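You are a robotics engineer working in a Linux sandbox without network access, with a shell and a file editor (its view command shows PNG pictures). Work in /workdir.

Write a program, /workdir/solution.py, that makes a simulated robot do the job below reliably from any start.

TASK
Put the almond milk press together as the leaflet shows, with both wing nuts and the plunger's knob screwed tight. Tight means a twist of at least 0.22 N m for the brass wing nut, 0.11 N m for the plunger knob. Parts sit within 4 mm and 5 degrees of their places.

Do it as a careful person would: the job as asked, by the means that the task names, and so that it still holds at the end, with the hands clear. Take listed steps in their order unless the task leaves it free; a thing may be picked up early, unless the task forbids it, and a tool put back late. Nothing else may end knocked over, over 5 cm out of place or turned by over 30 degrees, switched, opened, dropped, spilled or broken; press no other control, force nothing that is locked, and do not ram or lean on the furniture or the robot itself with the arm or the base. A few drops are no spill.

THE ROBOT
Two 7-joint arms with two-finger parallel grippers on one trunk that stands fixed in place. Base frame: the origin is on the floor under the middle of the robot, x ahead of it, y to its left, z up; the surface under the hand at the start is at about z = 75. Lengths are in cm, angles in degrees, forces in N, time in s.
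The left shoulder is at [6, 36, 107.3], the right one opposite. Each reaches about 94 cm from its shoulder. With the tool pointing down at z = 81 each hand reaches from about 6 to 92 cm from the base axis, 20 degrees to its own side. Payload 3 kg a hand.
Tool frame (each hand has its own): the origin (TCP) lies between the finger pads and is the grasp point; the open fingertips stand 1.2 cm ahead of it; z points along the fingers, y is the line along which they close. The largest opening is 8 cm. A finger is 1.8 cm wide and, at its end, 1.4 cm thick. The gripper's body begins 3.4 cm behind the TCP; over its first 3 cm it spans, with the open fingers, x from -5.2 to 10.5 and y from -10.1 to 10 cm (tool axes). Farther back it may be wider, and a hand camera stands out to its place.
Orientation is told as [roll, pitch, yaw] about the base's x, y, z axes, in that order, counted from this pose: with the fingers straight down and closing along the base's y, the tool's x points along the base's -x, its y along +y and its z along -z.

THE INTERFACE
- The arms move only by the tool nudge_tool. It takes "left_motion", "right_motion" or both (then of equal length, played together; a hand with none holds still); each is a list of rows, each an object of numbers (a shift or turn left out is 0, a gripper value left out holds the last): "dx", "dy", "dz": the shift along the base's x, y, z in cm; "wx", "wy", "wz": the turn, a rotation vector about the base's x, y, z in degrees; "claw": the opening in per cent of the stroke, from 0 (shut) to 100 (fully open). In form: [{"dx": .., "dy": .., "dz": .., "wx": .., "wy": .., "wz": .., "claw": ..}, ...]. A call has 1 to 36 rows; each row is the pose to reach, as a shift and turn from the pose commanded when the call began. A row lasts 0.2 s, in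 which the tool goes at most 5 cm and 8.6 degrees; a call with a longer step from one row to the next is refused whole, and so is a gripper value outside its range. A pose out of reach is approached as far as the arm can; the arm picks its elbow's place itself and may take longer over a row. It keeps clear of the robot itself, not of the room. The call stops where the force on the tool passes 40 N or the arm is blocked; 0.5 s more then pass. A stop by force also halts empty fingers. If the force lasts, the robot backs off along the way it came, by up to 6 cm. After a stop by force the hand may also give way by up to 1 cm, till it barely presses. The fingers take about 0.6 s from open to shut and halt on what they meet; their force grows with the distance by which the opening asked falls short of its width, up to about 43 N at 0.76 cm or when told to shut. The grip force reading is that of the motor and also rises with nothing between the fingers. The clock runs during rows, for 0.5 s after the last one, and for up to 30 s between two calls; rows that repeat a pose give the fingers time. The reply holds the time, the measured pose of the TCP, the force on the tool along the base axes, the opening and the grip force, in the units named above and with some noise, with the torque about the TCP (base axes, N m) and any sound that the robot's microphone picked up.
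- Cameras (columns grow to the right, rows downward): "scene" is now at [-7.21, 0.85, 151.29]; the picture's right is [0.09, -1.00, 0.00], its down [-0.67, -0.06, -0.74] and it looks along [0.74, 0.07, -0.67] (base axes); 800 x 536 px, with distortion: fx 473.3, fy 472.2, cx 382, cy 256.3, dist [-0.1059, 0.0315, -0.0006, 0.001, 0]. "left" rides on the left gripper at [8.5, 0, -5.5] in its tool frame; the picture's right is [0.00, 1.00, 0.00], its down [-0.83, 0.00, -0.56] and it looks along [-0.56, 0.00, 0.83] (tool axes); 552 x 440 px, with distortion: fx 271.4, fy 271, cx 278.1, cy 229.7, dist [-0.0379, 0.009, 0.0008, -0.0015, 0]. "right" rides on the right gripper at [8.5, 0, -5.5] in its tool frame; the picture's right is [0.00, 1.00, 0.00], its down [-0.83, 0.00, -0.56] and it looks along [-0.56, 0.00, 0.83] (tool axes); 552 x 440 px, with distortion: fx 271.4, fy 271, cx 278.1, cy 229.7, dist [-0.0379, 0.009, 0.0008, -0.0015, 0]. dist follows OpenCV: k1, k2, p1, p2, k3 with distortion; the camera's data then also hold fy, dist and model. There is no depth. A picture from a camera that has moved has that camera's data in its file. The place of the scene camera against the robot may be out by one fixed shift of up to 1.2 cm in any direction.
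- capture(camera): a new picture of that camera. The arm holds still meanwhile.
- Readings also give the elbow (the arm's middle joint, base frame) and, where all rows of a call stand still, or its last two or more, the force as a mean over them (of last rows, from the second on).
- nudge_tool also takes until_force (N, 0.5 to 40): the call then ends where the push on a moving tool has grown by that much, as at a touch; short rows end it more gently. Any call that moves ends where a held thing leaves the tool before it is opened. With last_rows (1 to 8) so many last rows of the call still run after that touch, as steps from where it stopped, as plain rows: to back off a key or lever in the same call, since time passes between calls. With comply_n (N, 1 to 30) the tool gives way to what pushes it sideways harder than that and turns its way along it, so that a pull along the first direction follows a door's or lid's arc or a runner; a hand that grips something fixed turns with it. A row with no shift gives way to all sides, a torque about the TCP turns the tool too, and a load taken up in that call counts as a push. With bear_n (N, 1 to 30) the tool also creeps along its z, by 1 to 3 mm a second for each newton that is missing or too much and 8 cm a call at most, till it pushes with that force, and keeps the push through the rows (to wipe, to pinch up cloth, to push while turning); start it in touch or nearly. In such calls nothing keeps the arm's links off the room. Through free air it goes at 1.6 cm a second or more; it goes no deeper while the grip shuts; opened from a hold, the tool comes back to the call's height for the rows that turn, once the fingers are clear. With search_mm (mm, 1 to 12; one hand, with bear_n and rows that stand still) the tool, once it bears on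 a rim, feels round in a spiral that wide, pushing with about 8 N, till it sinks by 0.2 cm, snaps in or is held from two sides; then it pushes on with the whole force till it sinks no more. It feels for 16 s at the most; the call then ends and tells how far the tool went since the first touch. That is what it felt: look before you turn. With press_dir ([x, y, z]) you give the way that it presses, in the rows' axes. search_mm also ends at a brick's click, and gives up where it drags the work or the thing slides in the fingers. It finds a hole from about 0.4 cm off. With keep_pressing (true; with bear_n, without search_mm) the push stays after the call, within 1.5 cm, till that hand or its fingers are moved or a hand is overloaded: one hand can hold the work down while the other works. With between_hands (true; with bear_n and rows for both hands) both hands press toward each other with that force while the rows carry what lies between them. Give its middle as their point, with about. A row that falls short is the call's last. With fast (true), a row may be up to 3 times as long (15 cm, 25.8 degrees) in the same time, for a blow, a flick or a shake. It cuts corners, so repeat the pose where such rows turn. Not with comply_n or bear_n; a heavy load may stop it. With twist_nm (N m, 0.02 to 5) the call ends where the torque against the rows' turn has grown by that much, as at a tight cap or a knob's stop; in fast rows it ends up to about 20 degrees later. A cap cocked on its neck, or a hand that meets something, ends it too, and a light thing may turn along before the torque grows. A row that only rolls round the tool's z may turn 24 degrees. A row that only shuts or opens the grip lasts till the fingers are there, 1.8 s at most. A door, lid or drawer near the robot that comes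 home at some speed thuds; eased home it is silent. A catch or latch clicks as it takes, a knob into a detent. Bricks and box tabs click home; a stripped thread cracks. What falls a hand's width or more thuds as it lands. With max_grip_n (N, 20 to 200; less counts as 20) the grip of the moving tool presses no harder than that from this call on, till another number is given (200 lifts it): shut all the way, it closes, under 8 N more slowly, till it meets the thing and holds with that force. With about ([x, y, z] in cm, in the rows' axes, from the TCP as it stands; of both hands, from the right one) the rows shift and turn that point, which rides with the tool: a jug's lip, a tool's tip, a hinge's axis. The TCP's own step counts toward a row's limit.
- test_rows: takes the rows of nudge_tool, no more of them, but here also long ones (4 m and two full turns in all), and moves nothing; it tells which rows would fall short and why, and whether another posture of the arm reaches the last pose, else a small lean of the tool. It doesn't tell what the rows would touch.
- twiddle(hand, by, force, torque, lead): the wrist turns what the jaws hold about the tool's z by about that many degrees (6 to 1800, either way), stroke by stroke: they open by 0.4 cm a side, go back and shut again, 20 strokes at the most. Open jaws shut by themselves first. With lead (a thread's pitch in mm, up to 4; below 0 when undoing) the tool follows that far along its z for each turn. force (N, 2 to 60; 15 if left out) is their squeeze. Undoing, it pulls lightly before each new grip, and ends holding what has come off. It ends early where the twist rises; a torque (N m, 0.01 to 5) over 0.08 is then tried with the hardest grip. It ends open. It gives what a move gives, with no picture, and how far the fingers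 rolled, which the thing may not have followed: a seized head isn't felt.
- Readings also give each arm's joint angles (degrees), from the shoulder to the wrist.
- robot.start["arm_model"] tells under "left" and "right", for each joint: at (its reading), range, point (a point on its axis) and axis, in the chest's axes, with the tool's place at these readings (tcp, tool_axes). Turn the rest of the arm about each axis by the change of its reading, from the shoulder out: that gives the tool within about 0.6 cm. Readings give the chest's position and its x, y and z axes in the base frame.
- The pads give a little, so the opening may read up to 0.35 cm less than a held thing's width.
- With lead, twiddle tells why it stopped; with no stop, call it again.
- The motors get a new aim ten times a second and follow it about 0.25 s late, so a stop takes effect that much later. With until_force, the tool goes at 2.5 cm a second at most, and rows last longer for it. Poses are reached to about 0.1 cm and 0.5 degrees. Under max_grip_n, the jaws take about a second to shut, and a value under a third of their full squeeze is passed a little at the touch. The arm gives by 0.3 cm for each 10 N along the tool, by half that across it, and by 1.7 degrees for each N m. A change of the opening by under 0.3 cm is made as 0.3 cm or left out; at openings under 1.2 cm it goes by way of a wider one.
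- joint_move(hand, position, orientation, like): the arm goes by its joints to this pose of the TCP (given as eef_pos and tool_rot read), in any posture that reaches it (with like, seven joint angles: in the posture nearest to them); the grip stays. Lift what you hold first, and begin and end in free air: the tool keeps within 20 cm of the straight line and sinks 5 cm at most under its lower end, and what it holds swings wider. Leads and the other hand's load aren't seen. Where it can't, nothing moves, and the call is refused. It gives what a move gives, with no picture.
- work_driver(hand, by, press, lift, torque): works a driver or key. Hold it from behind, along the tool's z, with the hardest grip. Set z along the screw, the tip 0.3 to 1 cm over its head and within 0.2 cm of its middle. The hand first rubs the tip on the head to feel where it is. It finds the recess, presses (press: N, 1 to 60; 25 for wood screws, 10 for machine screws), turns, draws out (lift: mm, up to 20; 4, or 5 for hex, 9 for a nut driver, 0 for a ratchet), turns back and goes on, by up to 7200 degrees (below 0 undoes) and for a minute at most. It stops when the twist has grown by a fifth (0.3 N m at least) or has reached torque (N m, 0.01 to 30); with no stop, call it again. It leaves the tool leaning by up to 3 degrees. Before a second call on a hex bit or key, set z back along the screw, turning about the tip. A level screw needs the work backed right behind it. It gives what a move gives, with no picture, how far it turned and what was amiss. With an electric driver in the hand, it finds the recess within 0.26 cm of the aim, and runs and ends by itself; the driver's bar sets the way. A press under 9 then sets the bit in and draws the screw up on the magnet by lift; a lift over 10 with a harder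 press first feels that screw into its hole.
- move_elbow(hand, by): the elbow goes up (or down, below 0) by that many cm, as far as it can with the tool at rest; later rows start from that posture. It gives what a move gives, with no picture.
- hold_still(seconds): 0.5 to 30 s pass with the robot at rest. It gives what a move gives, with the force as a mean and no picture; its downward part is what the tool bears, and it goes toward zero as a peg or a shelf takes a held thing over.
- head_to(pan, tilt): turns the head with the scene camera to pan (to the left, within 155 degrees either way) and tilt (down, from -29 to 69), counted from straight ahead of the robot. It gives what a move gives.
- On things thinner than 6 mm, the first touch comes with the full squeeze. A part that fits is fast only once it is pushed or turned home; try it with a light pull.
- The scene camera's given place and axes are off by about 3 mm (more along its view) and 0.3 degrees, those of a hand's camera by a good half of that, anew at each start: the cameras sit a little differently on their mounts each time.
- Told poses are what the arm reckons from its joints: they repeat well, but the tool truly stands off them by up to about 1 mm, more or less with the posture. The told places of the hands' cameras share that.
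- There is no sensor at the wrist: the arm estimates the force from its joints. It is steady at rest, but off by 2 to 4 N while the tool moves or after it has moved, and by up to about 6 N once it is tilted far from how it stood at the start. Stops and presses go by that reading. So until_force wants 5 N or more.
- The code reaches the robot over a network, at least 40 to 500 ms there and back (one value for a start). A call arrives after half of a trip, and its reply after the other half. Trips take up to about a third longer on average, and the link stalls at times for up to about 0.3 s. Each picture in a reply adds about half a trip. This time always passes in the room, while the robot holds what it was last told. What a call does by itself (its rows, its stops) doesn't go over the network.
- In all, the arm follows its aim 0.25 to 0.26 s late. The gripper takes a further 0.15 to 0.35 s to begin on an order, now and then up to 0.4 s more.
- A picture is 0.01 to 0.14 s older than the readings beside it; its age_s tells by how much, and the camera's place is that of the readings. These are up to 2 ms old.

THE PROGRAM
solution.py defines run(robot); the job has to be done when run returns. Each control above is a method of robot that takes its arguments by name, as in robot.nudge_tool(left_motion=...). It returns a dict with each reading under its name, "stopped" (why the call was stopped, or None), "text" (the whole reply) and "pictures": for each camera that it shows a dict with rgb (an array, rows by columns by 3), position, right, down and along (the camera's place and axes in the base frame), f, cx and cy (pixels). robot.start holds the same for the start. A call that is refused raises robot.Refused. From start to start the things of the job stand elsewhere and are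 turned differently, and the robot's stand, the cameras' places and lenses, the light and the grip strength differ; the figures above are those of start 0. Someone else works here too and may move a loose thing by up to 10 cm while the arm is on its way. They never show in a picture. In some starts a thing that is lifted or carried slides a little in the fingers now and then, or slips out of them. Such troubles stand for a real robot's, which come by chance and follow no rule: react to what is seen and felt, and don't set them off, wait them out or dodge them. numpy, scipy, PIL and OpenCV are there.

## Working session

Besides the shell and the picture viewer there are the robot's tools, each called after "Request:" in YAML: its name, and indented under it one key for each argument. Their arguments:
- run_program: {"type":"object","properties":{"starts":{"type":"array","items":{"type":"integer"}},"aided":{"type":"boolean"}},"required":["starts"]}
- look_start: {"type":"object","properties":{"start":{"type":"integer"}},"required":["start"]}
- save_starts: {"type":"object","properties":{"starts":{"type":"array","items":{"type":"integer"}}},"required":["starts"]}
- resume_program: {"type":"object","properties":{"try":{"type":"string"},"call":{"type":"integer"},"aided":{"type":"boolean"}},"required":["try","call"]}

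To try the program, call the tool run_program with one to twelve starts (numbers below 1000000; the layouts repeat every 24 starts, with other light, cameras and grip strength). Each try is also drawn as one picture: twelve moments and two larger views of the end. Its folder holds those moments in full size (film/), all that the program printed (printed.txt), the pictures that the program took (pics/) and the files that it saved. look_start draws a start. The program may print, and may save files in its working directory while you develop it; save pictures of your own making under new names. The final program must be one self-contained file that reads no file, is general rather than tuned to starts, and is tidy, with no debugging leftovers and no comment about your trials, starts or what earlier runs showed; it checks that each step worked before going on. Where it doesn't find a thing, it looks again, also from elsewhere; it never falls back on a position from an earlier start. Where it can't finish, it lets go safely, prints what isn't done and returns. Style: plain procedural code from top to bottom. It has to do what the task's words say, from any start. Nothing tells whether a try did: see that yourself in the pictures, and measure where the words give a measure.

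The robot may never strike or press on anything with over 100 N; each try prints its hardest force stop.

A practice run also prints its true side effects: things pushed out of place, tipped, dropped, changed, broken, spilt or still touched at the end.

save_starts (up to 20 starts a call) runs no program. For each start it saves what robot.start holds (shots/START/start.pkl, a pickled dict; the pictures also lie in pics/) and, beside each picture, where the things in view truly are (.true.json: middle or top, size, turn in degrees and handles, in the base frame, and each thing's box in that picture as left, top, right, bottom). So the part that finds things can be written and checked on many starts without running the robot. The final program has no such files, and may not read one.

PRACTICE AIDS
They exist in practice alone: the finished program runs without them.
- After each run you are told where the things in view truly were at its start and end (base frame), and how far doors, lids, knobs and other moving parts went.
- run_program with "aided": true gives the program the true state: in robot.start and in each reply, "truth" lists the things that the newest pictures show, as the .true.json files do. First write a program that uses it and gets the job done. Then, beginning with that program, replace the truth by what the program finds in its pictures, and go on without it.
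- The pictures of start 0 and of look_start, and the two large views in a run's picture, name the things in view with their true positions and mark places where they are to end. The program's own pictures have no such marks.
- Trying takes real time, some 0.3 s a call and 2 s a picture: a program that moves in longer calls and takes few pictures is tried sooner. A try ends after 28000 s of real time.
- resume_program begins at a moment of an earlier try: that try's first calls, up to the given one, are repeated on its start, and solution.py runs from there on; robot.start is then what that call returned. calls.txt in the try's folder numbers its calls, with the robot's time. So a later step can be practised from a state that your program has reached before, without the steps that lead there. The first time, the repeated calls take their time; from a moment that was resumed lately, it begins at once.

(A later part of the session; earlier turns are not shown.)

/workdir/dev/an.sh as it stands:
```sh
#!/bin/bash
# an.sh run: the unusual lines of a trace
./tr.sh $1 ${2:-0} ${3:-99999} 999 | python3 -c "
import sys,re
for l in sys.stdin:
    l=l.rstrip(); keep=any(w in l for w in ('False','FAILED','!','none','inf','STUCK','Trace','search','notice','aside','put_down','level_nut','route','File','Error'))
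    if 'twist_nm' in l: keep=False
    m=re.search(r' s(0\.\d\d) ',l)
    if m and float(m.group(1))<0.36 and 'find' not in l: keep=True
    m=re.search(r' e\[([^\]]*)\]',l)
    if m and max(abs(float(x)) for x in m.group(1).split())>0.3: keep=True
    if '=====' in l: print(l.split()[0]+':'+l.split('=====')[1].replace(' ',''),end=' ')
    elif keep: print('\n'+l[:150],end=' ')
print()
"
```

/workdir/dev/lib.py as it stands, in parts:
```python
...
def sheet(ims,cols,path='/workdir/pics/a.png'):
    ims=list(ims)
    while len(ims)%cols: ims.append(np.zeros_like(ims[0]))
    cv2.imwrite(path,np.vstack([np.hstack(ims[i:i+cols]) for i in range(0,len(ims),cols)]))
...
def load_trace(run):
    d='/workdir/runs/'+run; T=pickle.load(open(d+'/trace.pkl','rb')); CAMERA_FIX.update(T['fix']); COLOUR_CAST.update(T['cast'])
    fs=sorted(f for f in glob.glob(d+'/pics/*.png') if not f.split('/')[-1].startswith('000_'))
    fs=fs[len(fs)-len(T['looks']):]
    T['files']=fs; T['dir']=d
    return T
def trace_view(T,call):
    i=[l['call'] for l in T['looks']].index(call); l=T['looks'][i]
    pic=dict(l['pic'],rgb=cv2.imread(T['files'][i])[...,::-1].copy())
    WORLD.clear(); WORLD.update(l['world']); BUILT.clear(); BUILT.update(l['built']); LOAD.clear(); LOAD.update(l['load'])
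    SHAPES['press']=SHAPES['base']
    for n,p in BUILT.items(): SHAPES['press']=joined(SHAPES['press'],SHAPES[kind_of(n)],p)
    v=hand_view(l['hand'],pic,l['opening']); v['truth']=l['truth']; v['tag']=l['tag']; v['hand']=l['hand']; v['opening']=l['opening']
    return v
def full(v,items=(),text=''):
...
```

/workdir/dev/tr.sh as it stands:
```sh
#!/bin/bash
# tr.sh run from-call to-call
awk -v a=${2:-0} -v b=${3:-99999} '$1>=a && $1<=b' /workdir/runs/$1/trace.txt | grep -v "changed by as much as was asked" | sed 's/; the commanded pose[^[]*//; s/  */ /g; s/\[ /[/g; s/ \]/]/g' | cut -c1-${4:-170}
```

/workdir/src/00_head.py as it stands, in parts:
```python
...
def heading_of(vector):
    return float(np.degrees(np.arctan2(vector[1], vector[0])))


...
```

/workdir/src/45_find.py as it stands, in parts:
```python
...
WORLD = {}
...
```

```bash
cd /workdir/dev; ./tr.sh 028_start11 228 262 150; echo; ./tr.sh 028_start14 383 430 170; echo; ./tr.sh 028_start16 86 108 150; cat > t15.py <<'E'
from lib import *
ims=[]
T=load_trace('028_start11'); c=[l['call'] for l in T['looks'] if 250<l['call']<266]; print(c)
v=trace_view(T,c[-1]); ims.append(full(v,[('nut',WORLD['nut 1'])],'11'))
T=load_trace('028_start14'); c=[l['call'] for l in T['looks'] if 390<l['call']<406]; print(c)
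for k in c[1:3]: v=trace_view(T,k); ims.append(full(v,[],'14 %d'%k)); print([t for t in v['truth'] if 'knob' in t['name']])
T=load_trace('028_start16'); c=[l['call'] for l in T['looks'] if 86<l['call']<110]; print(c)
for k in c[2:5]: v=trace_view(T,k); ims.append(full(v,[('cylinder',WORLD['cylinder'])],'16 %d'%k))
sheet(ims,3)
E
python3 t15.py
```

```text
 228 509.2 locate_press True s0.61 press@[69.4 -15.6 84.1] t0 e[0.04 -0.02 0.06] T0 yaw 94.9
 228 509.2 check_seated True s0.68 crossbar@[69.4 -15.4 90.8] t1 e[0.03 0.21 -0.] T0 off [0.24 -0.02 0.01]
 228 509.2 ===== nut 1
 228 509.2 best_pick nut 1 cost inf - goals 1
 228 509.2 best_pick nut 1 cost 10.0 left [64.1 32.4 76.8] slant 0 span 50 swing -0 bend 26 roll -19 goals 46
 232 527.0 find nut 1 s0.68 [64. 32.4 75.7] t90
 232 527.0 find nut 1 s0.68 [64. 32.4 75.7] t90
 232 527.0 locate True s0.68 nut 1@[64. 32.4 75.7] t90 e[0.11 0.04 -0.07] T90
 232 527.0 best_pick nut 1 cost inf - goals 1
 232 527.0 best_pick nut 1 cost 9.5 left [64.1 32.5 76.3] slant 0 span 50 swing -0 bend 26 roll -19 goals 46
 236 537.5 feel_down of 3.40 short 0.97 F[1.1, -0.7, -1.6] stop
 237 539.0 take -> False
 237 539.0 best_pick nut 1 cost inf - goals 1
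 237 539.0 best_pick nut 1 cost 10.0 left [64. 32.4 76.3] slant 0 span 50 swing 0 bend 26 roll -4 goals 46
 239 553.2 find nut 1 s0.76 [64. 32.5 75.8] t90
 239 553.2 find nut 1 s0.76 [64. 32.5 75.8] t90
 239 553.2 locate True s0.76 nut 1@[64. 32.4 75.8] t90 e[0.1 0.05 -0.04] T90
 239 553.2 best_pick nut 1 cost inf - goals 1
 239 553.2 best_pick nut 1 cost 9.4 left [64. 32.4 76.4] slant 0 span 50 swing -0 bend 26 roll -4 goals 46
 243 562.5 feel_down of 3.40 short 0.84 F[-0.9, 1.5, 0.7] stop
 244 563.9 take -> False
 244 563.9 best_pick nut 1 cost inf - goals 1
 244 563.9 best_pick nut 1 cost 10.0 left [64. 32.4 76.4] slant 0 span 50 swing -0 bend 26 roll -4 goals 46
 246 575.4 find nut 1 s0.79 [64. 32.5 75.8] t90
 246 575.4 find nut 1 s0.79 [64. 32.5 75.8] t90
 246 575.4 locate True s0.79 nut 1@[64. 32.5 75.8] t90 e[0.1 0.07 -0.04] T90
 246 575.4 best_pick nut 1 cost 5.6 left [64.4 32.4 76.7] slant 18 span 57 swing 2 bend 53 roll -183 goals 1
 250 583.4 feel_down of 3.40 short 0.78 F[-0.5, 0.2, 1.1] stop
 251 585.0 take -> False
 251 585.0 best_pick nut 1 cost 5.2 left [64.4 32.4 76.7] slant 18 span 57 swing 2 bend 53 roll -183 goals 1
 254 592.6 find nut 1 s0.45 [64.2 32.5 75.8] t101
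 254 592.6 find nut 1 s0.45 [64.2 32.5 75.8] t101
 254 592.6 locate True s0.45 nut 1@[63.9 32.5 75.7] t90 e[0.03 0.12 -0.05] T90
 254 592.6 best_pick nut 1 cost 4.3 left [64.8 32.4 76.6] slant 18 span 58 swing 1 bend 55 roll -183 goals 1
 258 600.9 feel_down of 3.40 short 0.82 F[0.4, -0.8, 1.8] stop
 259 602.4 take -> False
 259 602.4 best_pick nut 1 cost 4.9 left [64.8 32.4 76.6] slant 18 span 58 swing 1 bend 55 roll -183 goals 1
 261 604.4 find nut 1 s0.63 [64. 32.5 75.8] t90
 261 604.4 find nut 1 s0.63 [64. 32.5 75.8] t90
 261 604.4 locate True s0.62 nut 1@[63.9 32.5 75.7] t90 e[0.03 0.13 -0.06] T90
 261 604.4 best_pick nut 1 cost 4.2 left [64.6 32.4 76.3] slant 6 span 53 swing 1 bend 36 roll -184 goals 1

 383 773.9 roll -70 Mz 0.05 g 0.1 w 5.03 Fz -2.5 z 98.00
 383 773.9 measure_on_press True s0.68 nut 2@[64.4 -13.3 92.6] t1 e[0.1 0.04 0.02] T0 z 91.58
 383 773.9 screw_on -> True
 383 773.9 ===== knob
 383 773.9 best_pick knob cost 0.7 right [53.4 -44.7 78.9] slant 6 span 42 swing 0 bend 27 roll -7 goals 1
 387 781.0 locate True s0.77 knob@[53.3 -44.6 77.8] t1 e[0.04 0.08 -0.04] T0
 387 781.0 best_pick knob cost 0.1 right [53.4 -44.6 78.9] slant 6 span 42 swing -0 bend 28 roll -10 goals 1
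 394 791.5 measure_load True s0.88 w3.83 knob@[53.3 -44.7 81.8] t3 e[0.09 0.03 -0.02] T0 grip [-0.04 -0. 1.12 0.06 0.01 -1.]
 394 791.5 best_goal final True right [65.6 -5.6 98.3] slant 3 span 58 swing -3 bend 55 roll -142
 396 797.5 ! joints nudge_tool right [104. -16.3 -93.7 124.8 -18.7 58.2 -46.6] [16.31, -43.09, 137.5]
 396 797.5 ! right {} stopped in row 16 (right hand): the held thing left the tool['heard: thud, thud'] F [1.6, -1.2, -0.8] z 101.26
 396 797.5 cross_over FAILED at right [58.2 -29.2 101.2] slant 3 span 47 swing 0 bend 56 roll -60 for right [65.6 -5.6 101.3] slant 3 span 59 swing -3 bend 59 roll -142
 396 797.5 hover -> False
 397 800.8 ! joints nudge_tool right [56.4 -26.5 -53.8 132.7 -23.5 65.8 15.6] [6.21, -47.79, 137.8]
 402 805.1 find knob s0.17 [67.6 -14.5 78.9] t89
 418 825.2 find knob none

 86 171.0 locate_press True s0.58 press@[75.4 -14.4 84.1] t0 e[0.05 -0.25 0.06] T0 yaw 93.3
 86 171.0 check_seated True s0.80 disc@[75.3 -14.5 79.6] t0 e[0.11 -0.2 0.01] T0 off [-0.06 -0.03 0.]
 86 171.0 ===== cylinder
 86 171.0 best_pick cylinder cost 2.1 right [86.5 -28.9 82.6] slant 13 span 68 swing 5 bend 42 roll -23 goals 1
 90 179.9 locate True s0.77 cylinder@[87.7 -32.5 79.4] t11 e[0.09 -0.24 -0.01] T11
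 90 179.9 best_pick cylinder cost 1.5 right [86.5 -28.9 82.6] slant 13 span 68 swing 5 bend 42 roll -24 goals 1
 97 193.7 ! right {} stopped in row 5 (right hand): the held thing left the tool[] F [1.4, -1.1, 0.3] z 86.52
 103 202.0 find cylinder s0.61 [87.5 -31.2 79.2] t10
 103 202.0 search -> None
 103 202.0 best_pick cylinder cost 2.1 right [86.1 -27.6 82.4] slant 15 span 67 swing 5 bend 39 roll -26 goals 1
 107 212.0 find cylinder s0.28 [87.4 -30.9 79.2] t9
 107 212.0 find cylinder s0.28 [87.4 -30.9 79.2] t9
 107 212.0 find cylinder s0.40 [98.3 -31.6 78.9] t90
 107 212.0 locate True s0.53 cylinder@[98.5 -31.6 78.9] t90 e[9.1 -6.36 0.18] T0
 107 212.0 best_pick cylinder cost inf - goals 1
 107 212.0 best_pick cylinder cost inf - goals 5
[254, 261]
[394, 399, 402]
[{'name': 'plunger knob', 'centre': [106.4, -28.0, 76.8], 'size': [4.0, 4.0, 3.6], 'yaw': -66.0, 'tilt': 64, 'foot_top_z': [73.9, 79.7]}]
[{'name': 'plunger knob', 'centre': [106.4, -28.0, 76.8], 'size': [4.0, 4.0, 3.6], 'yaw': -66.0, 'tilt': 64, 'foot_top_z': [73.9, 79.7]}]
[88, 90, 100, 103, 105, 107]
```

View /workdir/pics/a.png

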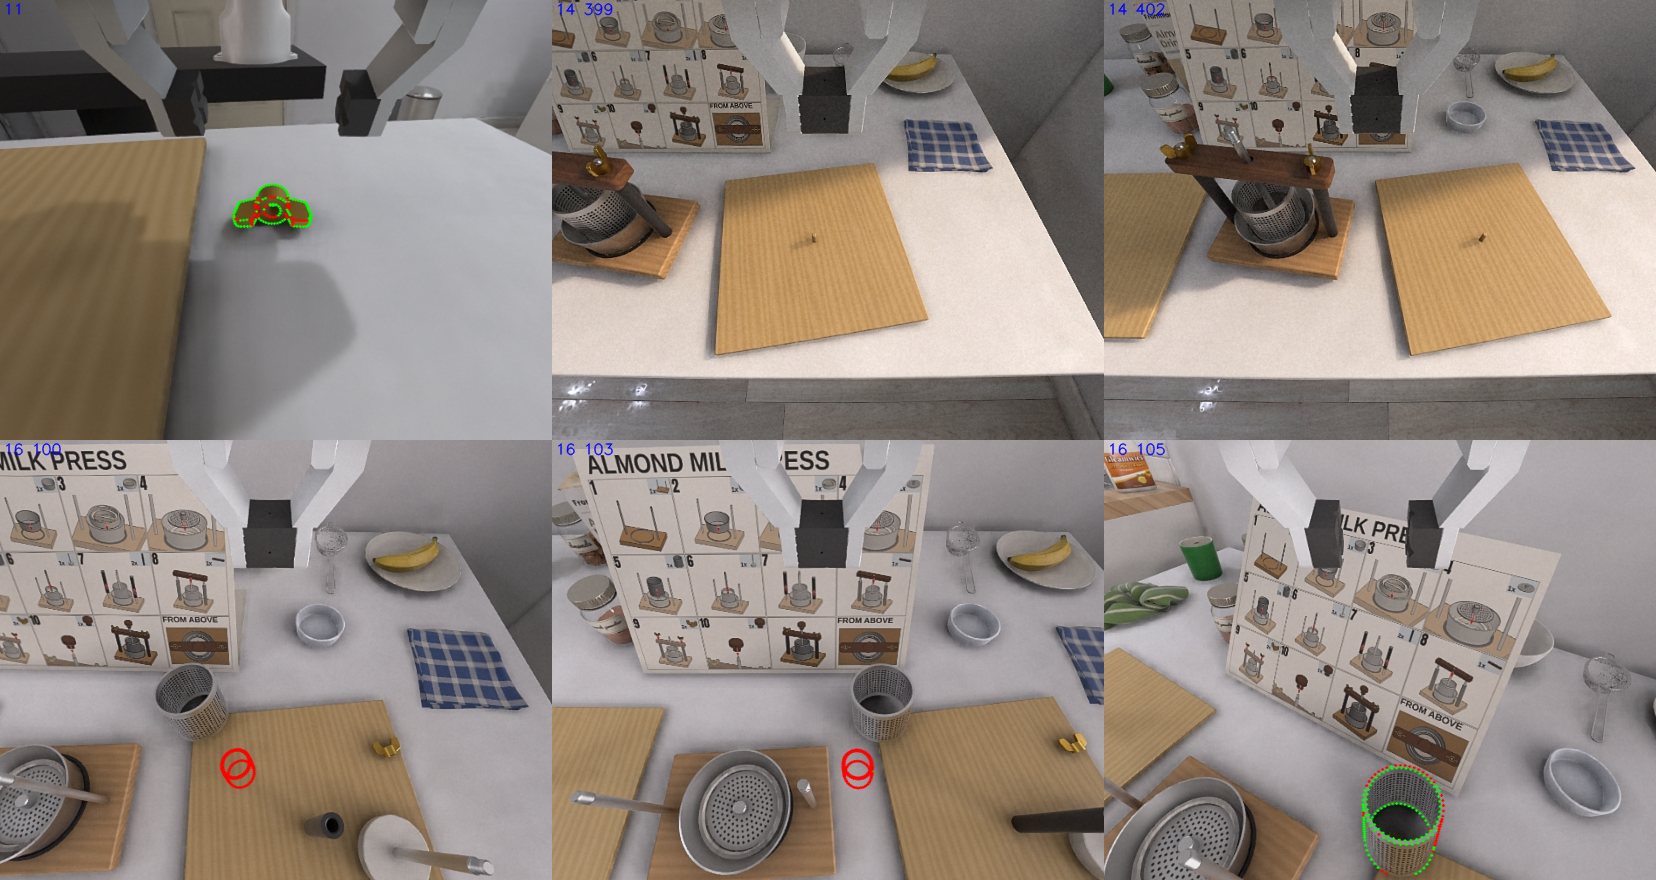

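```bash
cd /workdir/dev; cat > t15.py <<'E'
from lib import *
import os
for d in sorted(glob.glob('/workdir/runs/02[38]_*')):
    T=pickle.load(open(d+'/trace.pkl','rb')); W=T['states'][0]['world']
    ts=[t for l in T['looks'] for t in l['truth'] if t['name']=='drying board']
    o=d[-11:]
    for n in ('board 1','board 2'):
        t=min(ts,key=lambda t:np.linalg.norm(W[n][:2,3]-t['centre'][:2]))
        o+='  e%s dyaw %.1f size %s'%((W[n][:2,3]-t['centre'][:2]).round(2),(heading_of(W[n][:3,0])-t['yaw']+45)%180-45,t['size'][:2])
    print(o)
E
python3 t15.py; for s in 10 12 13 15 17; do echo "#### $s"; ./an.sh 028_start$s | grep -v "! joints" | cut -c1-140| head -24; done
```

```text
/023_start0  e[ 0.02 -0.11] dyaw 0.1 size [28.0, 29.0]  e[ 0.21 -0.13] dyaw -0.3 size [28.0, 29.0]
/023_start1  e[-0.14 -0.01] dyaw -0.0 size [28.0, 29.0]  e[-0.08  0.07] dyaw 0.3 size [28.0, 29.0]
023_start18  e[0.03 0.06] dyaw -0.0 size [28.0, 29.0]  e[-0.06  0.03] dyaw -0.3 size [28.0, 29.0]
/023_start4  e[0.11 0.01] dyaw 0.1 size [28.0, 29.0]  e[-0.1  -0.06] dyaw -0.0 size [28.0, 29.0]
/023_start5  e[-0.16 -0.17] dyaw -0.1 size [28.0, 29.0]  e[-0.2  -0.12] dyaw -0.1 size [28.0, 29.0]
/023_start7  e[-0.1  -0.19] dyaw -0.1 size [28.0, 29.0]  e[ 0.23 -0.14] dyaw 0.2 size [28.0, 29.0]
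/023_start8  e[-0.15  0.17] dyaw 0.4 size [28.0, 29.0]  e[-0.1   0.01] dyaw 0.3 size [28.0, 29.0]
/023_start9  e[-0.04 -0.33] dyaw 0.1 size [28.0, 29.0]  e[ 0.09 -0.29] dyaw 0.1 size [28.0, 29.0]
028_start10  e[0.01 0.08] dyaw 0.2 size [28.0, 29.0]  e[-0.04 -0.13] dyaw 0.1 size [28.0, 29.0]
028_start11  e[ 0.24 -0.07] dyaw 0.0 size [28.0, 29.0]  e[-0.1   0.04] dyaw 0.2 size [28.0, 29.0]
028_start12  e[-0.22 -0.27] dyaw 0.2 size [28.0, 29.0]  e[ 0.05 -0.24] dyaw 0.4 size [28.0, 29.0]
028_start13  e[-0.09 -0.06] dyaw -0.1 size [28.0, 29.0]  e[-0.07  0.  ] dyaw -0.3 size [28.0, 29.0]
028_start14  e[-0.05 -0.01] dyaw 0.2 size [28.0, 29.0]  e[0.   0.02] dyaw -0.2 size [28.0, 29.0]
028_start15  e[-0.11 -0.12] dyaw -0.4 size [28.0, 29.0]  e[-0.2  -0.23] dyaw -0.3 size [28.0, 29.0]
028_start16  e[ 0.05 -0.33] dyaw -0.1 size [28.0, 29.0]  e[ 0.04 -0.32] dyaw -0.3 size [28.0, 29.0]
028_start17  e[-0.17 -0.21] dyaw -0.0 size [28.0, 29.0]  e[-0.16 -0.2 ] dyaw -0.3 size [28.0, 29.0]
#### 10
12:bowl 37:stand 60:disc 83:cylinder 108:plunger 134:sleeve1 161:sleeve2 187:crossbar 218:nut1 
 218 408.5 best_pick nut 1 cost inf - goals 1 
 222 424.2 locate True s0.22 nut 1@[58.4 36.6 75.8] t95 e[0.09 0.04 -0.01] T90 
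 222 424.2 best_pick nut 1 cost inf - goals 1 
 229 436.7 measure_load False s0.17 w1.53 nut 1@[58.5 36.6 79.7] t95 e[0.06 -0.1 -0.07] T96 grip [-0.58 -0.61 0.88 0.22 -0.97 0.08] 
 229 436.7 best_goal final False left [74.6 26.6 79.3] slant 22 span 61 swing 33 bend 43 roll -70 
 235 462.3 set_aside -> None 
 237 466.5 notice_changes ['nut 1'] 
 307 608.5 pull_nut_tight -> False 325:nut2 
 325 675.4 best_pick nut 2 cost inf - goals 1 
 331 702.6 best_pick nut 2 cost inf - goals 1 
 338 718.7 best_goal final False right [74.4 -16.5 79.] slant 14 span 64 swing -16 bend 52 roll -59 
 344 735.7 set_aside -> None 
 414 887.6 pull_nut_tight -> False 
 433 911.5 pull_nut_tight -> False 451:knob 
#### 12
12:bowl 37:stand 
 53 110.5 notice_changes ['nut 2'] 
 53 110.5 hover -> False 
 55 113.2 measure_load True s0.33 w0.72 stand@[70.2 -5. 98.] t0 e[0. -0.05 -0.01] T0 grip [-0.09 0.01 0.44 -0.01 -0.01 -1.] 65:disc 89:cylin
 213 376.8 ! left {'bear_n': 10, 'search_mm': 3, 'press_dir': [0, 0, -1]} stopped in row 3 (left hand): it sank and bears again, or is held 
 217 380.8 best_pick nut 1 cost inf - goals 1 
 224 406.4 best_pick nut 1 cost inf - goals 1 
 231 418.2 best_goal final False right [60. 15.9 79.4] slant 16 span 62 swing -16 bend 28 roll -78 
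 237 436.3 set_aside -> None 
 246 454.1 ! right {} stopped in row 5 (right hand): the held thing left the tool[] F [-0.5, 0.1, 0.3] z 81.36 
 271 490.6 search -> None 
 349 666.5 pull_nut_tight -> False 
 368 687.5 pull_nut_tight -> False 
 389 715.1 pull_nut_tight -> False 
 408 759.1 notice_changes ['press'] 408:nut2 483:knob 
#### 13
12:bowl 34:stand 60:disc 83:cylinder 106:plunger 129:sleeve1 153:sleeve2 
 169 267.5 locate_press True s0.74 press@[70.3 -5.2 84.1] t0 e[-0.17 0.31 0.06] T0 yaw 87.0 180:crossbar 206:nut1 
 206 320.6 best_pick nut 1 cost inf - goals 1 
 210 338.4 best_pick nut 1 cost inf - goals 1 
 217 350.4 best_goal final False left [61.4 16.2 79.4] slant 20 span 58 swing 2 bend 60 roll -54 
 222 363.0 set_aside -> None 296:nut2 
 296 543.4 best_pick nut 2 cost inf - goals 1 
 302 566.3 best_pick nut 2 cost inf - goals 1 
 304 574.7 best_pick nut 2 cost inf - goals 1 
 311 585.5 best_goal final False right [60. 16.2 79.4] slant 21 span 62 swing -29 bend 28 roll -59 
 317 601.8 set_aside -> None 
 319 605.2 notice_changes ['nut 2'] 395:knob 
#### 15
12:bowl 
 25 61.9 ! left {} stopped in row 5 (left hand): the held thing left the tool[] F [-0.1, -0.3, 0.2] z 84.24 
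 31 70.7 search -> None 54:stand 77:disc 
 81 141.2 locate False s0.05 disc@[56.3 -14.4 76.4] t10 e[-1.78 -5.39 0.64] T0 
 90 159.5 search -> None 116:cylinder 142:plunger 163:sleeve1 190:sleeve2 
 206 352.6 locate_press True s0.69 press@[70. -0.3 84.1] t0 e[-0.03 -0.34 0.06] T0 yaw 89.7 
 209 355.4 locate_press True s0.69 press@[70. -0.3 84.1] t0 e[-0.03 -0.33 0.06] T0 yaw 89.7 217:crossbar 
 227 392.8 locate True s0.60 crossbar@[75.2 47.4 75.8] t0 e[-0.02 0.02 -0.46] T7 248:nut1 328:nut2 407:knob 
#### 17
12:bowl 37:stand 
 44 109.6 locate False s0.04 stand@[49.2 6. 76.] t0 e[-2.82 2.37 -0.02] T0 
 53 133.1 search -> None 
 64 154.1 measure_load True s0.23 w0.72 stand@[51.8 3.5 80.] t0 e[-0.06 -0.01 0.02] T0 grip [-0.05 0.01 0.5 -0. -0. -1.] 
 66 160.1 measure_load True s0.31 w0.72 stand@[65.6 -4.4 97.9] t0 e[-0.01 -0.05 -0.06] T0 grip [-0.04 0. 0.49 -0. 0. -1.] 
 69 165.2 measure_load True s0.35 w0.72 stand@[65.6 -4.4 83.2] t0 e[-0.05 -0.07 -0.06] T0 grip [-0.05 0.01 0.5 -0. -0. -1.] 76:disc 102:cyli
 224 480.7 ! left {'bear_n': 10, 'search_mm': 3, 'press_dir': [0, 0, -1]} stopped in row 3 (left hand): it sank and bears again, or is held 
 242 517.2 measure_load False s0.00 w3.59 nut 1@[66.9 -31.7 80.7] t92 e[-0. -0.1 -0.09] T90 grip [-0.55 -0.04 0.78 0.98 0. -0.21] 
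 242 517.2 best_goal final False right [65.4 -28.5 78.9] slant 12 span 54 swing 18 bend 39 roll -129 
 247 540.4 set_aside -> None 
 253 551.9 ! right {'until_force': 6} stopped in row 9 (right hand): the force on the tool passed its limit at 40 N (the readings are from a
 318 701.7 pull_nut_tight -> False 336:nut2 
 336 760.2 best_pick nut 2 cost inf - goals 1 
 342 788.9 best_pick nut 2 cost inf - goals 1 
 349 806.4 best_goal final False left [54.7 16. 78.9] slant 6 span 45 swing 12 bend 27 roll -58 
 354 821.9 set_aside -> None 
 379 888.6 ! right {'bear_n': 10, 'search_mm': 3, 'press_dir': [0, 0, -1]} [] F [4.3, -4.0, 5.6] z 94.28 
 431 1064.2 ! left {} stopped in row 2 (left hand): the held thing left the tool[] F [-0.8, 0.0, -1.3] z 93.33 
 442 1080.4 pull_nut_tight -> False 
 453 1094.7 notice_changes ['press'] 453:knob 
```

```bash
cd /workdir; ls; wc -l src/*.py; ls runs 2>/dev/null | tail
```

```text
dev
pics
runs
shots
solution.py
src
start0
   71 src/00_head.py
  185 src/10_shapes.py
  172 src/20_fit.py
   80 src/30_arm.py
  153 src/40_robot.py
  231 src/45_find.py
  289 src/50_plan.py
  191 src/60_track.py
  354 src/70_job.py
  143 src/80_screw.py
   40 src/90_run.py
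 1909 total
026_start0
027_start1
028_start10
028_start11
028_start12
028_start13
028_start14
028_start15
028_start16
028_start17
```

```bash
cd /workdir; cat src/00_head.py src/10_shapes.py
```

```text
"""Puts the almond milk press together.

Each part is found in the pictures by fitting a model of its edges, is carried by a grasp that was
checked for reach and clearance, and is looked at again in its place. Lengths are in cm, angles in
degrees, and a pose is a 4 x 4 matrix in the base frame.
"""
import itertools

import cv2
import numpy as np
from scipy.spatial.transform import Rotation

HANDS = ("left", "right")
X, Y, Z = np.eye(3)


# ---------------------------------------------------------------- poses

def pose_at(place=(0, 0, 0), axes=np.eye(3)):
    pose = np.eye(4)
    pose[:3, :3], pose[:3, 3] = axes, place
    return pose


def shift(x=0.0, y=0.0, z=0.0):
    return pose_at((x, y, z))


def turn(axis, angle=1.0):
    """A turn by angle about a unit axis, or by a rotation vector alone."""
    return pose_at(axes=cv2.Rodrigues(np.radians(angle) * np.asarray(axis, float))[0])


def inverse(pose):
    return np.linalg.inv(pose)


def apply(pose, points):
    return np.asarray(points, float) @ pose[:3, :3].T + pose[:3, 3]


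def unit(vectors):
    return vectors / np.maximum(np.linalg.norm(vectors, axis=-1, keepdims=True), 1e-9)


def turn_between(a, b):
    """The rotation vector, in base axes, that leads from pose a to pose b."""
    return Rotation.from_matrix(b[:3, :3] @ a[:3, :3].T).as_rotvec(degrees=True)


def angle_between(u, v):
    return float(np.degrees(np.arccos(np.clip(unit(u) @ unit(v), -1, 1))))


def tilt_of(pose):
    return angle_between(pose[:3, 2], Z)


def heading_of(vector):
    return float(np.degrees(np.arctan2(vector[1], vector[0])))


def turned_about(pose, rotation, point):
    """The pose after a turn (in base axes) about a point."""
    return pose_at(point) @ rotation @ pose_at(-np.asarray(point, float)) @ pose


def aligning(u, v):
    """The smallest turn that brings direction u onto direction v."""
    axis = np.cross(u, v)
    return turn(unit(axis) if np.linalg.norm(axis) > 1e-6 else X, angle_between(u, v))


# ---------------------------------------------------------------- shapes of the parts

FIELD_STEP = 0.04


def outline_field(outline):
    """The signed distance from a flat outline, as a table."""
    corner = outline.min(0) - 1.5
    width, height = np.ceil((outline.max(0) + 1.5 - corner) / FIELD_STEP).astype(int)
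    mask = np.zeros((height, width), np.uint8)
    cv2.fillPoly(mask, [np.round((outline - corner) / FIELD_STEP * 16).astype(np.int32)], 1, shift=4)
    outside = cv2.distanceTransform(1 - mask, cv2.DIST_L2, 5)
    inside = cv2.distanceTransform(mask, cv2.DIST_L2, 5)
    return dict(corner=corner, field=(outside - inside + mask) * FIELD_STEP)


def outline_sides(outline):
    """Each side of an anticlockwise outline: its ends, its outward normal and the normal before it."""
    ends = np.roll(outline, -1, 0)
    along = unit(ends - outline)
    normals = np.c_[along[:, 1], -along[:, 0]]
    return zip(outline, ends, normals, np.roll(normals, 1, 0))


def spread(a, b, step):
    count = max(1, int(round(np.linalg.norm(np.subtract(b, a)) / step)))
    return a + np.subtract(b, a) * ((np.arange(count) + 0.5) / count)[:, None]


def edge_rows(points, tangents, normals_a, normals_b, sharp):
    """Edge samples: place, direction, the normals of the faces that meet, and whether it is a crease."""
    columns = np.broadcast_arrays(points, tangents, normals_a, normals_b)
    return np.c_[np.concatenate(columns, -1).reshape(-1, 12), np.full(columns[0].size // 3, float(sharp))]


def lathed(profile, step, frame=np.eye(4)):
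    """A body of revolution from its anticlockwise (radius, height) profile."""
    profile = np.array(profile, float)

    def swept(flat, angles):
        flat = np.reshape(flat, (-1, 1, 2))
        return np.stack(np.broadcast_arrays(flat[..., 0] * np.cos(angles), flat[..., 0] * np.sin(angles),
                                            flat[..., 1]), -1)

    edges, meridians = [], np.radians(np.arange(0, 360, 10))
    for a, b, normal, before in outline_sides(profile):
        if a[0] > 0:
            around = np.linspace(0, 2 * np.pi, max(12, int(2 * np.pi * a[0] / step)), endpoint=False)
            edges.append(edge_rows(swept(a, around), swept((1, 0), around + np.pi / 2), swept(normal, around),
                                   swept(before, around), normal @ before < 0.6))
        if normal[0] > 0.1:
            edges.append(edge_rows(swept(spread(a, b, step), meridians), swept(unit(b - a), meridians),
                                   swept(normal, meridians - np.pi / 36), swept(normal, meridians + np.pi / 36), False))
    across_axis = np.where(profile[:, :1] == 0, profile - (1, 0), profile)
    return dict(outline_field(across_axis), frame=frame, thickness=None, edges=np.vstack(edges))


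def slab(outline, thickness, step, frame=np.eye(4)):
    """An anticlockwise outline in the xy plane, drawn up along z."""
    outline, edges = np.array(outline, float), []
    for a, b, normal, before in outline_sides(outline):
        for height, face in ((0, -Z), (thickness, Z)):
            edges.append(edge_rows(spread(np.r_[a, height], np.r_[b, height], step), unit(np.r_[b - a, 0]),
                                   np.r_[normal, 0], face, True))
        edges.append(edge_rows(spread(np.r_[a, 0], np.r_[a, thickness], step), Z, np.r_[normal, 0],
                               np.r_[before, 0], normal @ before < 0.6))
    return dict(outline_field(outline), frame=frame, thickness=thickness, edges=np.vstack(edges))


def rectangle(length, width, bevel=0.0):
    x, y = length / 2, width / 2
    if not bevel:
        return [(x, -y), (x, y), (-x, y), (-x, -y)]
    half = [(x - bevel, -y), (x - 0.3 * bevel, 0.3 * bevel - y), (x, bevel - y),
            (x, y - bevel), (x - 0.3 * bevel, y - 0.3 * bevel), (x - bevel, y)]
    return half + [(-u, -v) for u, v in half]


def hole_rim(x, height, radius, face):
    outward = circle(1, 0, 14)
    return edge_rows((x, 0, height) + radius * outward, np.cross(Z, outward), face, face, True)


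def drawn_line(a, b, frame):
    return moved_edges(frame, edge_rows(spread(a, b, 1.5), unit(np.subtract(b, a)), Z, Z, True))


def moved_edges(pose, edges):
    turned = (edges[:, 3:12].reshape(-1, 3) @ pose[:3, :3].T).reshape(-1, 9)
    return np.c_[apply(pose, edges[:, :3]), turned, edges[:, 12]]


def shape(solids, marks=(), colour=None, core=()):
    """Joins solids, and edges that are only drawn on them, into a part that shows its colour at the core points."""
    edges = np.vstack([*marks, *(moved_edges(solid["frame"], solid["edges"]) for solid in solids)])
    middle = (edges[:, :3].min(0) + edges[:, :3].max(0)) / 2
    return dict(solids=solids, marks=list(marks), edges=edges, colour=colour, core=np.reshape(core, (-1, 3)),
                middle=middle, reach=edges[:, :3].max(0) - middle, radius=np.linalg.norm(edges[:, :3] - middle, axis=1).max())


def joined(form, part, pose):
    """A shape with a part added at a pose in its frame."""
    return shape(form["solids"] + [dict(solid, frame=pose @ solid["frame"]) for solid in part["solids"]],
                 form["marks"] + [moved_edges(pose, mark) for mark in part["marks"]], form["colour"], form["core"])


def lattice(xs, ys, zs):
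    return np.array(list(itertools.product(xs, ys, zs)), float)


def circle(radius, height, count=8):
    around = np.arange(count) * 2 * np.pi / count
    return np.c_[radius * np.cos(around), radius * np.sin(around), np.full(count, height)]


def distance_to(kind, pose, points):
    """The signed distance of points from a part."""
    nearest = np.inf
    for solid in SHAPES[kind]["solids"]:
        local = apply(inverse(pose @ solid["frame"]), points)
        round_body = solid["thickness"] is None
        flat = np.stack([np.hypot(local[..., 0], local[..., 1]), local[..., 2]], -1) if round_body else local[..., :2]
        cell = (flat - solid["corner"]) / FIELD_STEP
        within = np.clip(cell, 0, np.array(solid["field"].shape[::-1]) - 1)
        index = (within + 0.5).astype(int)
        gap = solid["field"][index[..., 1], index[..., 0]]
        beyond = np.abs(cell - within) * FIELD_STEP
        gap = np.where(beyond.any(-1), np.hypot(beyond.max(-1) + gap, beyond.min(-1)), gap)
        if not round_body:
            over = np.abs(local[..., 2] - solid["thickness"] / 2) - solid["thickness"] / 2
            gap = np.where((gap > 0) & (over > 0), np.hypot(gap, over), np.maximum(gap, over))
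        nearest = np.minimum(nearest, gap)
    return nearest


# Each part's frame has its origin under its middle and z up as it is built in. x runs along the
# line of the posts, the stand's bar, the crossbar and the wings.
POST_X = 7.8
BASE_TOP = 2.2
POST_TOP = 18.0
BOARD_TOP = 1.0
POST = [(0, BASE_TOP), (0.4, BASE_TOP), (0.4, POST_TOP - 0.3), (0.28, POST_TOP), (0, POST_TOP)]
RING = [(5.36 + 0.21 * np.cos(angle), BASE_TOP + 0.1 + 0.21 * np.sin(angle)) for angle in np.arange(8) * np.pi / 4]
WING = [(0.7, 0.23), (1.68, 0.63), (1.85, 1.63), (1.76, 1.92), (1.56, 2.07), (0.95, 2.01), (0.69, 1.17)]
WING_FRAME = turn(X, 90) @ shift(z=-0.195)
PAGE_FRAME = turn(Y, -57) @ shift(16.4, 0, -0.3)
PANEL_LINES = ([((-14.4, y, 0.3), (11.5, y, 0.3)) for y in range(-20, 21, 10)]
               + [((x, -20, 0.3), (x, 20, 0.3)) for x in np.linspace(-14.4, 11.5, 4)])

SHAPES = dict(
    base=shape([slab(rectangle(19.9, 13.4), 1.85, 0.9, shift(z=0.12)), lathed(RING, 0.7),
                lathed(POST, 0.7, shift(POST_X)), lathed(POST, 0.7, shift(-POST_X))],
               colour="beech", core=lattice((-8.8, -6.2, 6.2, 8.8), (-5.5, -3.8, 3.8, 5.5), (1.9,))),
    bowl=shape([lathed([(0, 0), (4.94, 0), (5.62, 4.36), (5.46, 4.44), (4.74, 0.26), (0, 0.26)], 0.6)]),
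    stand=shape([lathed([(3.19, 0), (4.53, 0), (4.53, 1.95), (4.24, 2), (3.98, 1.76), (3.98, 1.12), (3.19, 1.14)], 0.6),
                 slab(rectangle(6.25, 0.8), 1.12, 0.4)], colour="pale", core=circle(3.9, 1.1)),
    disc=shape([lathed([(0, 0), (3.75, 0), (3.88, 0.2), (0.69, 0.2), (0.69, 1.43), (0.54, 1.6), (0, 1.6)], 0.3)],
               colour="pale", core=np.r_[circle(3.4, 0.1), circle(1.2, 0.1, 4)]),
    cylinder=shape([lathed([(3.62, 0), (3.89, 0), (3.88, 7.36), (3.56, 7.36)], 0.5)]),
    plunger=shape([lathed([(0, 1.75), (3.05, 1.75), (3.05, 0), (3.38, 0), (3.53, 0.15), (3.54, 2.16), (0.5, 2.16), (0.5, 15.1),
                           (0.4, 15.2), (0.4, 16.62), (0.28, 16.75), (0, 16.75)], 0.5)], colour="pale", core=circle(2.6, 1.5)),
    sleeve=shape([lathed([(0.44, 0), (0.87, 0), (0.875, 12.8), (0.44, 12.72)], 0.35)],
                 colour="black", core=lattice((0,), (0,), np.linspace(0.8, 12, 8))),
    crossbar=shape([slab(rectangle(19.45, 3.55, 0.66), 1.58, 0.6)],
                   [hole_rim(x, height, radius, face) for x, radius in ((-POST_X, 0.49), (0, 0.6), (POST_X, 0.49))
                    for height, face in ((0, -Z), (1.58, Z))],
                   colour="walnut", core=lattice((-8.8, -5.5, -2, 2, 5.5, 8.8), (-1, 1), (0.8,))),
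    nut=shape([lathed([(0.62, 0), (0.845, 0), (0.845, 1.085), (0.415, 1.085), (0.415, 0.1)], 0.15),
               slab(WING, 0.39, 0.15, WING_FRAME), slab(WING, 0.39, 0.15, turn(Z, 180) @ WING_FRAME)],
              colour="brass", core=np.r_[circle(0.55, 0.3, 4), lattice((-1.35, 1.35), (0,), (0.9, 1.35, 1.8))]),
    knob=shape([lathed([(0, 0), (1.05, 0), (1.05, 1.3), (1.95, 1.65), (1.97, 3), (1.75, 3.3), (1, 3.53), (0, 3.6)], 0.25)],
               colour="walnut", core=np.r_[circle(1.4, 2.4, 6), circle(0.5, 0.5, 3), circle(0.5, 3.1, 3)]),
    board=shape([slab(rectangle(28, 29), 0.85, 1.0)],
                colour="bamboo", core=lattice((-13, -4, 4, 13), (-13.5, -4, 4, 13.5), (0.9,))),
    tip=shape([lathed([(0, -1.3), (0.4, -1.3), (0.4, -0.15), (0.28, 0), (0, 0)], 0.12)]),
    peg=shape([lathed([(0, 0), (0.4, 0), (0.4, 2), (0, 2)], 0.5)]),
    leaflet=shape([slab(rectangle(30.4, 41.4), 0.3, 1.5, PAGE_FRAME)], [drawn_line(a, b, PAGE_FRAME) for a, b in PANEL_LINES]),
)

# The range of each colour in log red/green, log green/blue and log brightness against the picture's.
COLOURS = dict(beech=((0.21, 0.28), (0.24, 0.42), (-0.8, 0.2)), bamboo=((0.13, 0.195), (0.24, 0.44), (-0.9, 0.3)),
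               walnut=((0.24, 0.42), (0.1, 0.28), (-1.8, -0.55)), brass=((0.08, 0.55), (0.55, 9), (-2, 1)),
               black=((-0.05, 0.16), (-0.08, 0.22), (-9, -1.05)), pale=((-0.04, 0.06), (-0.05, 0.1), (-1, 1)))
```

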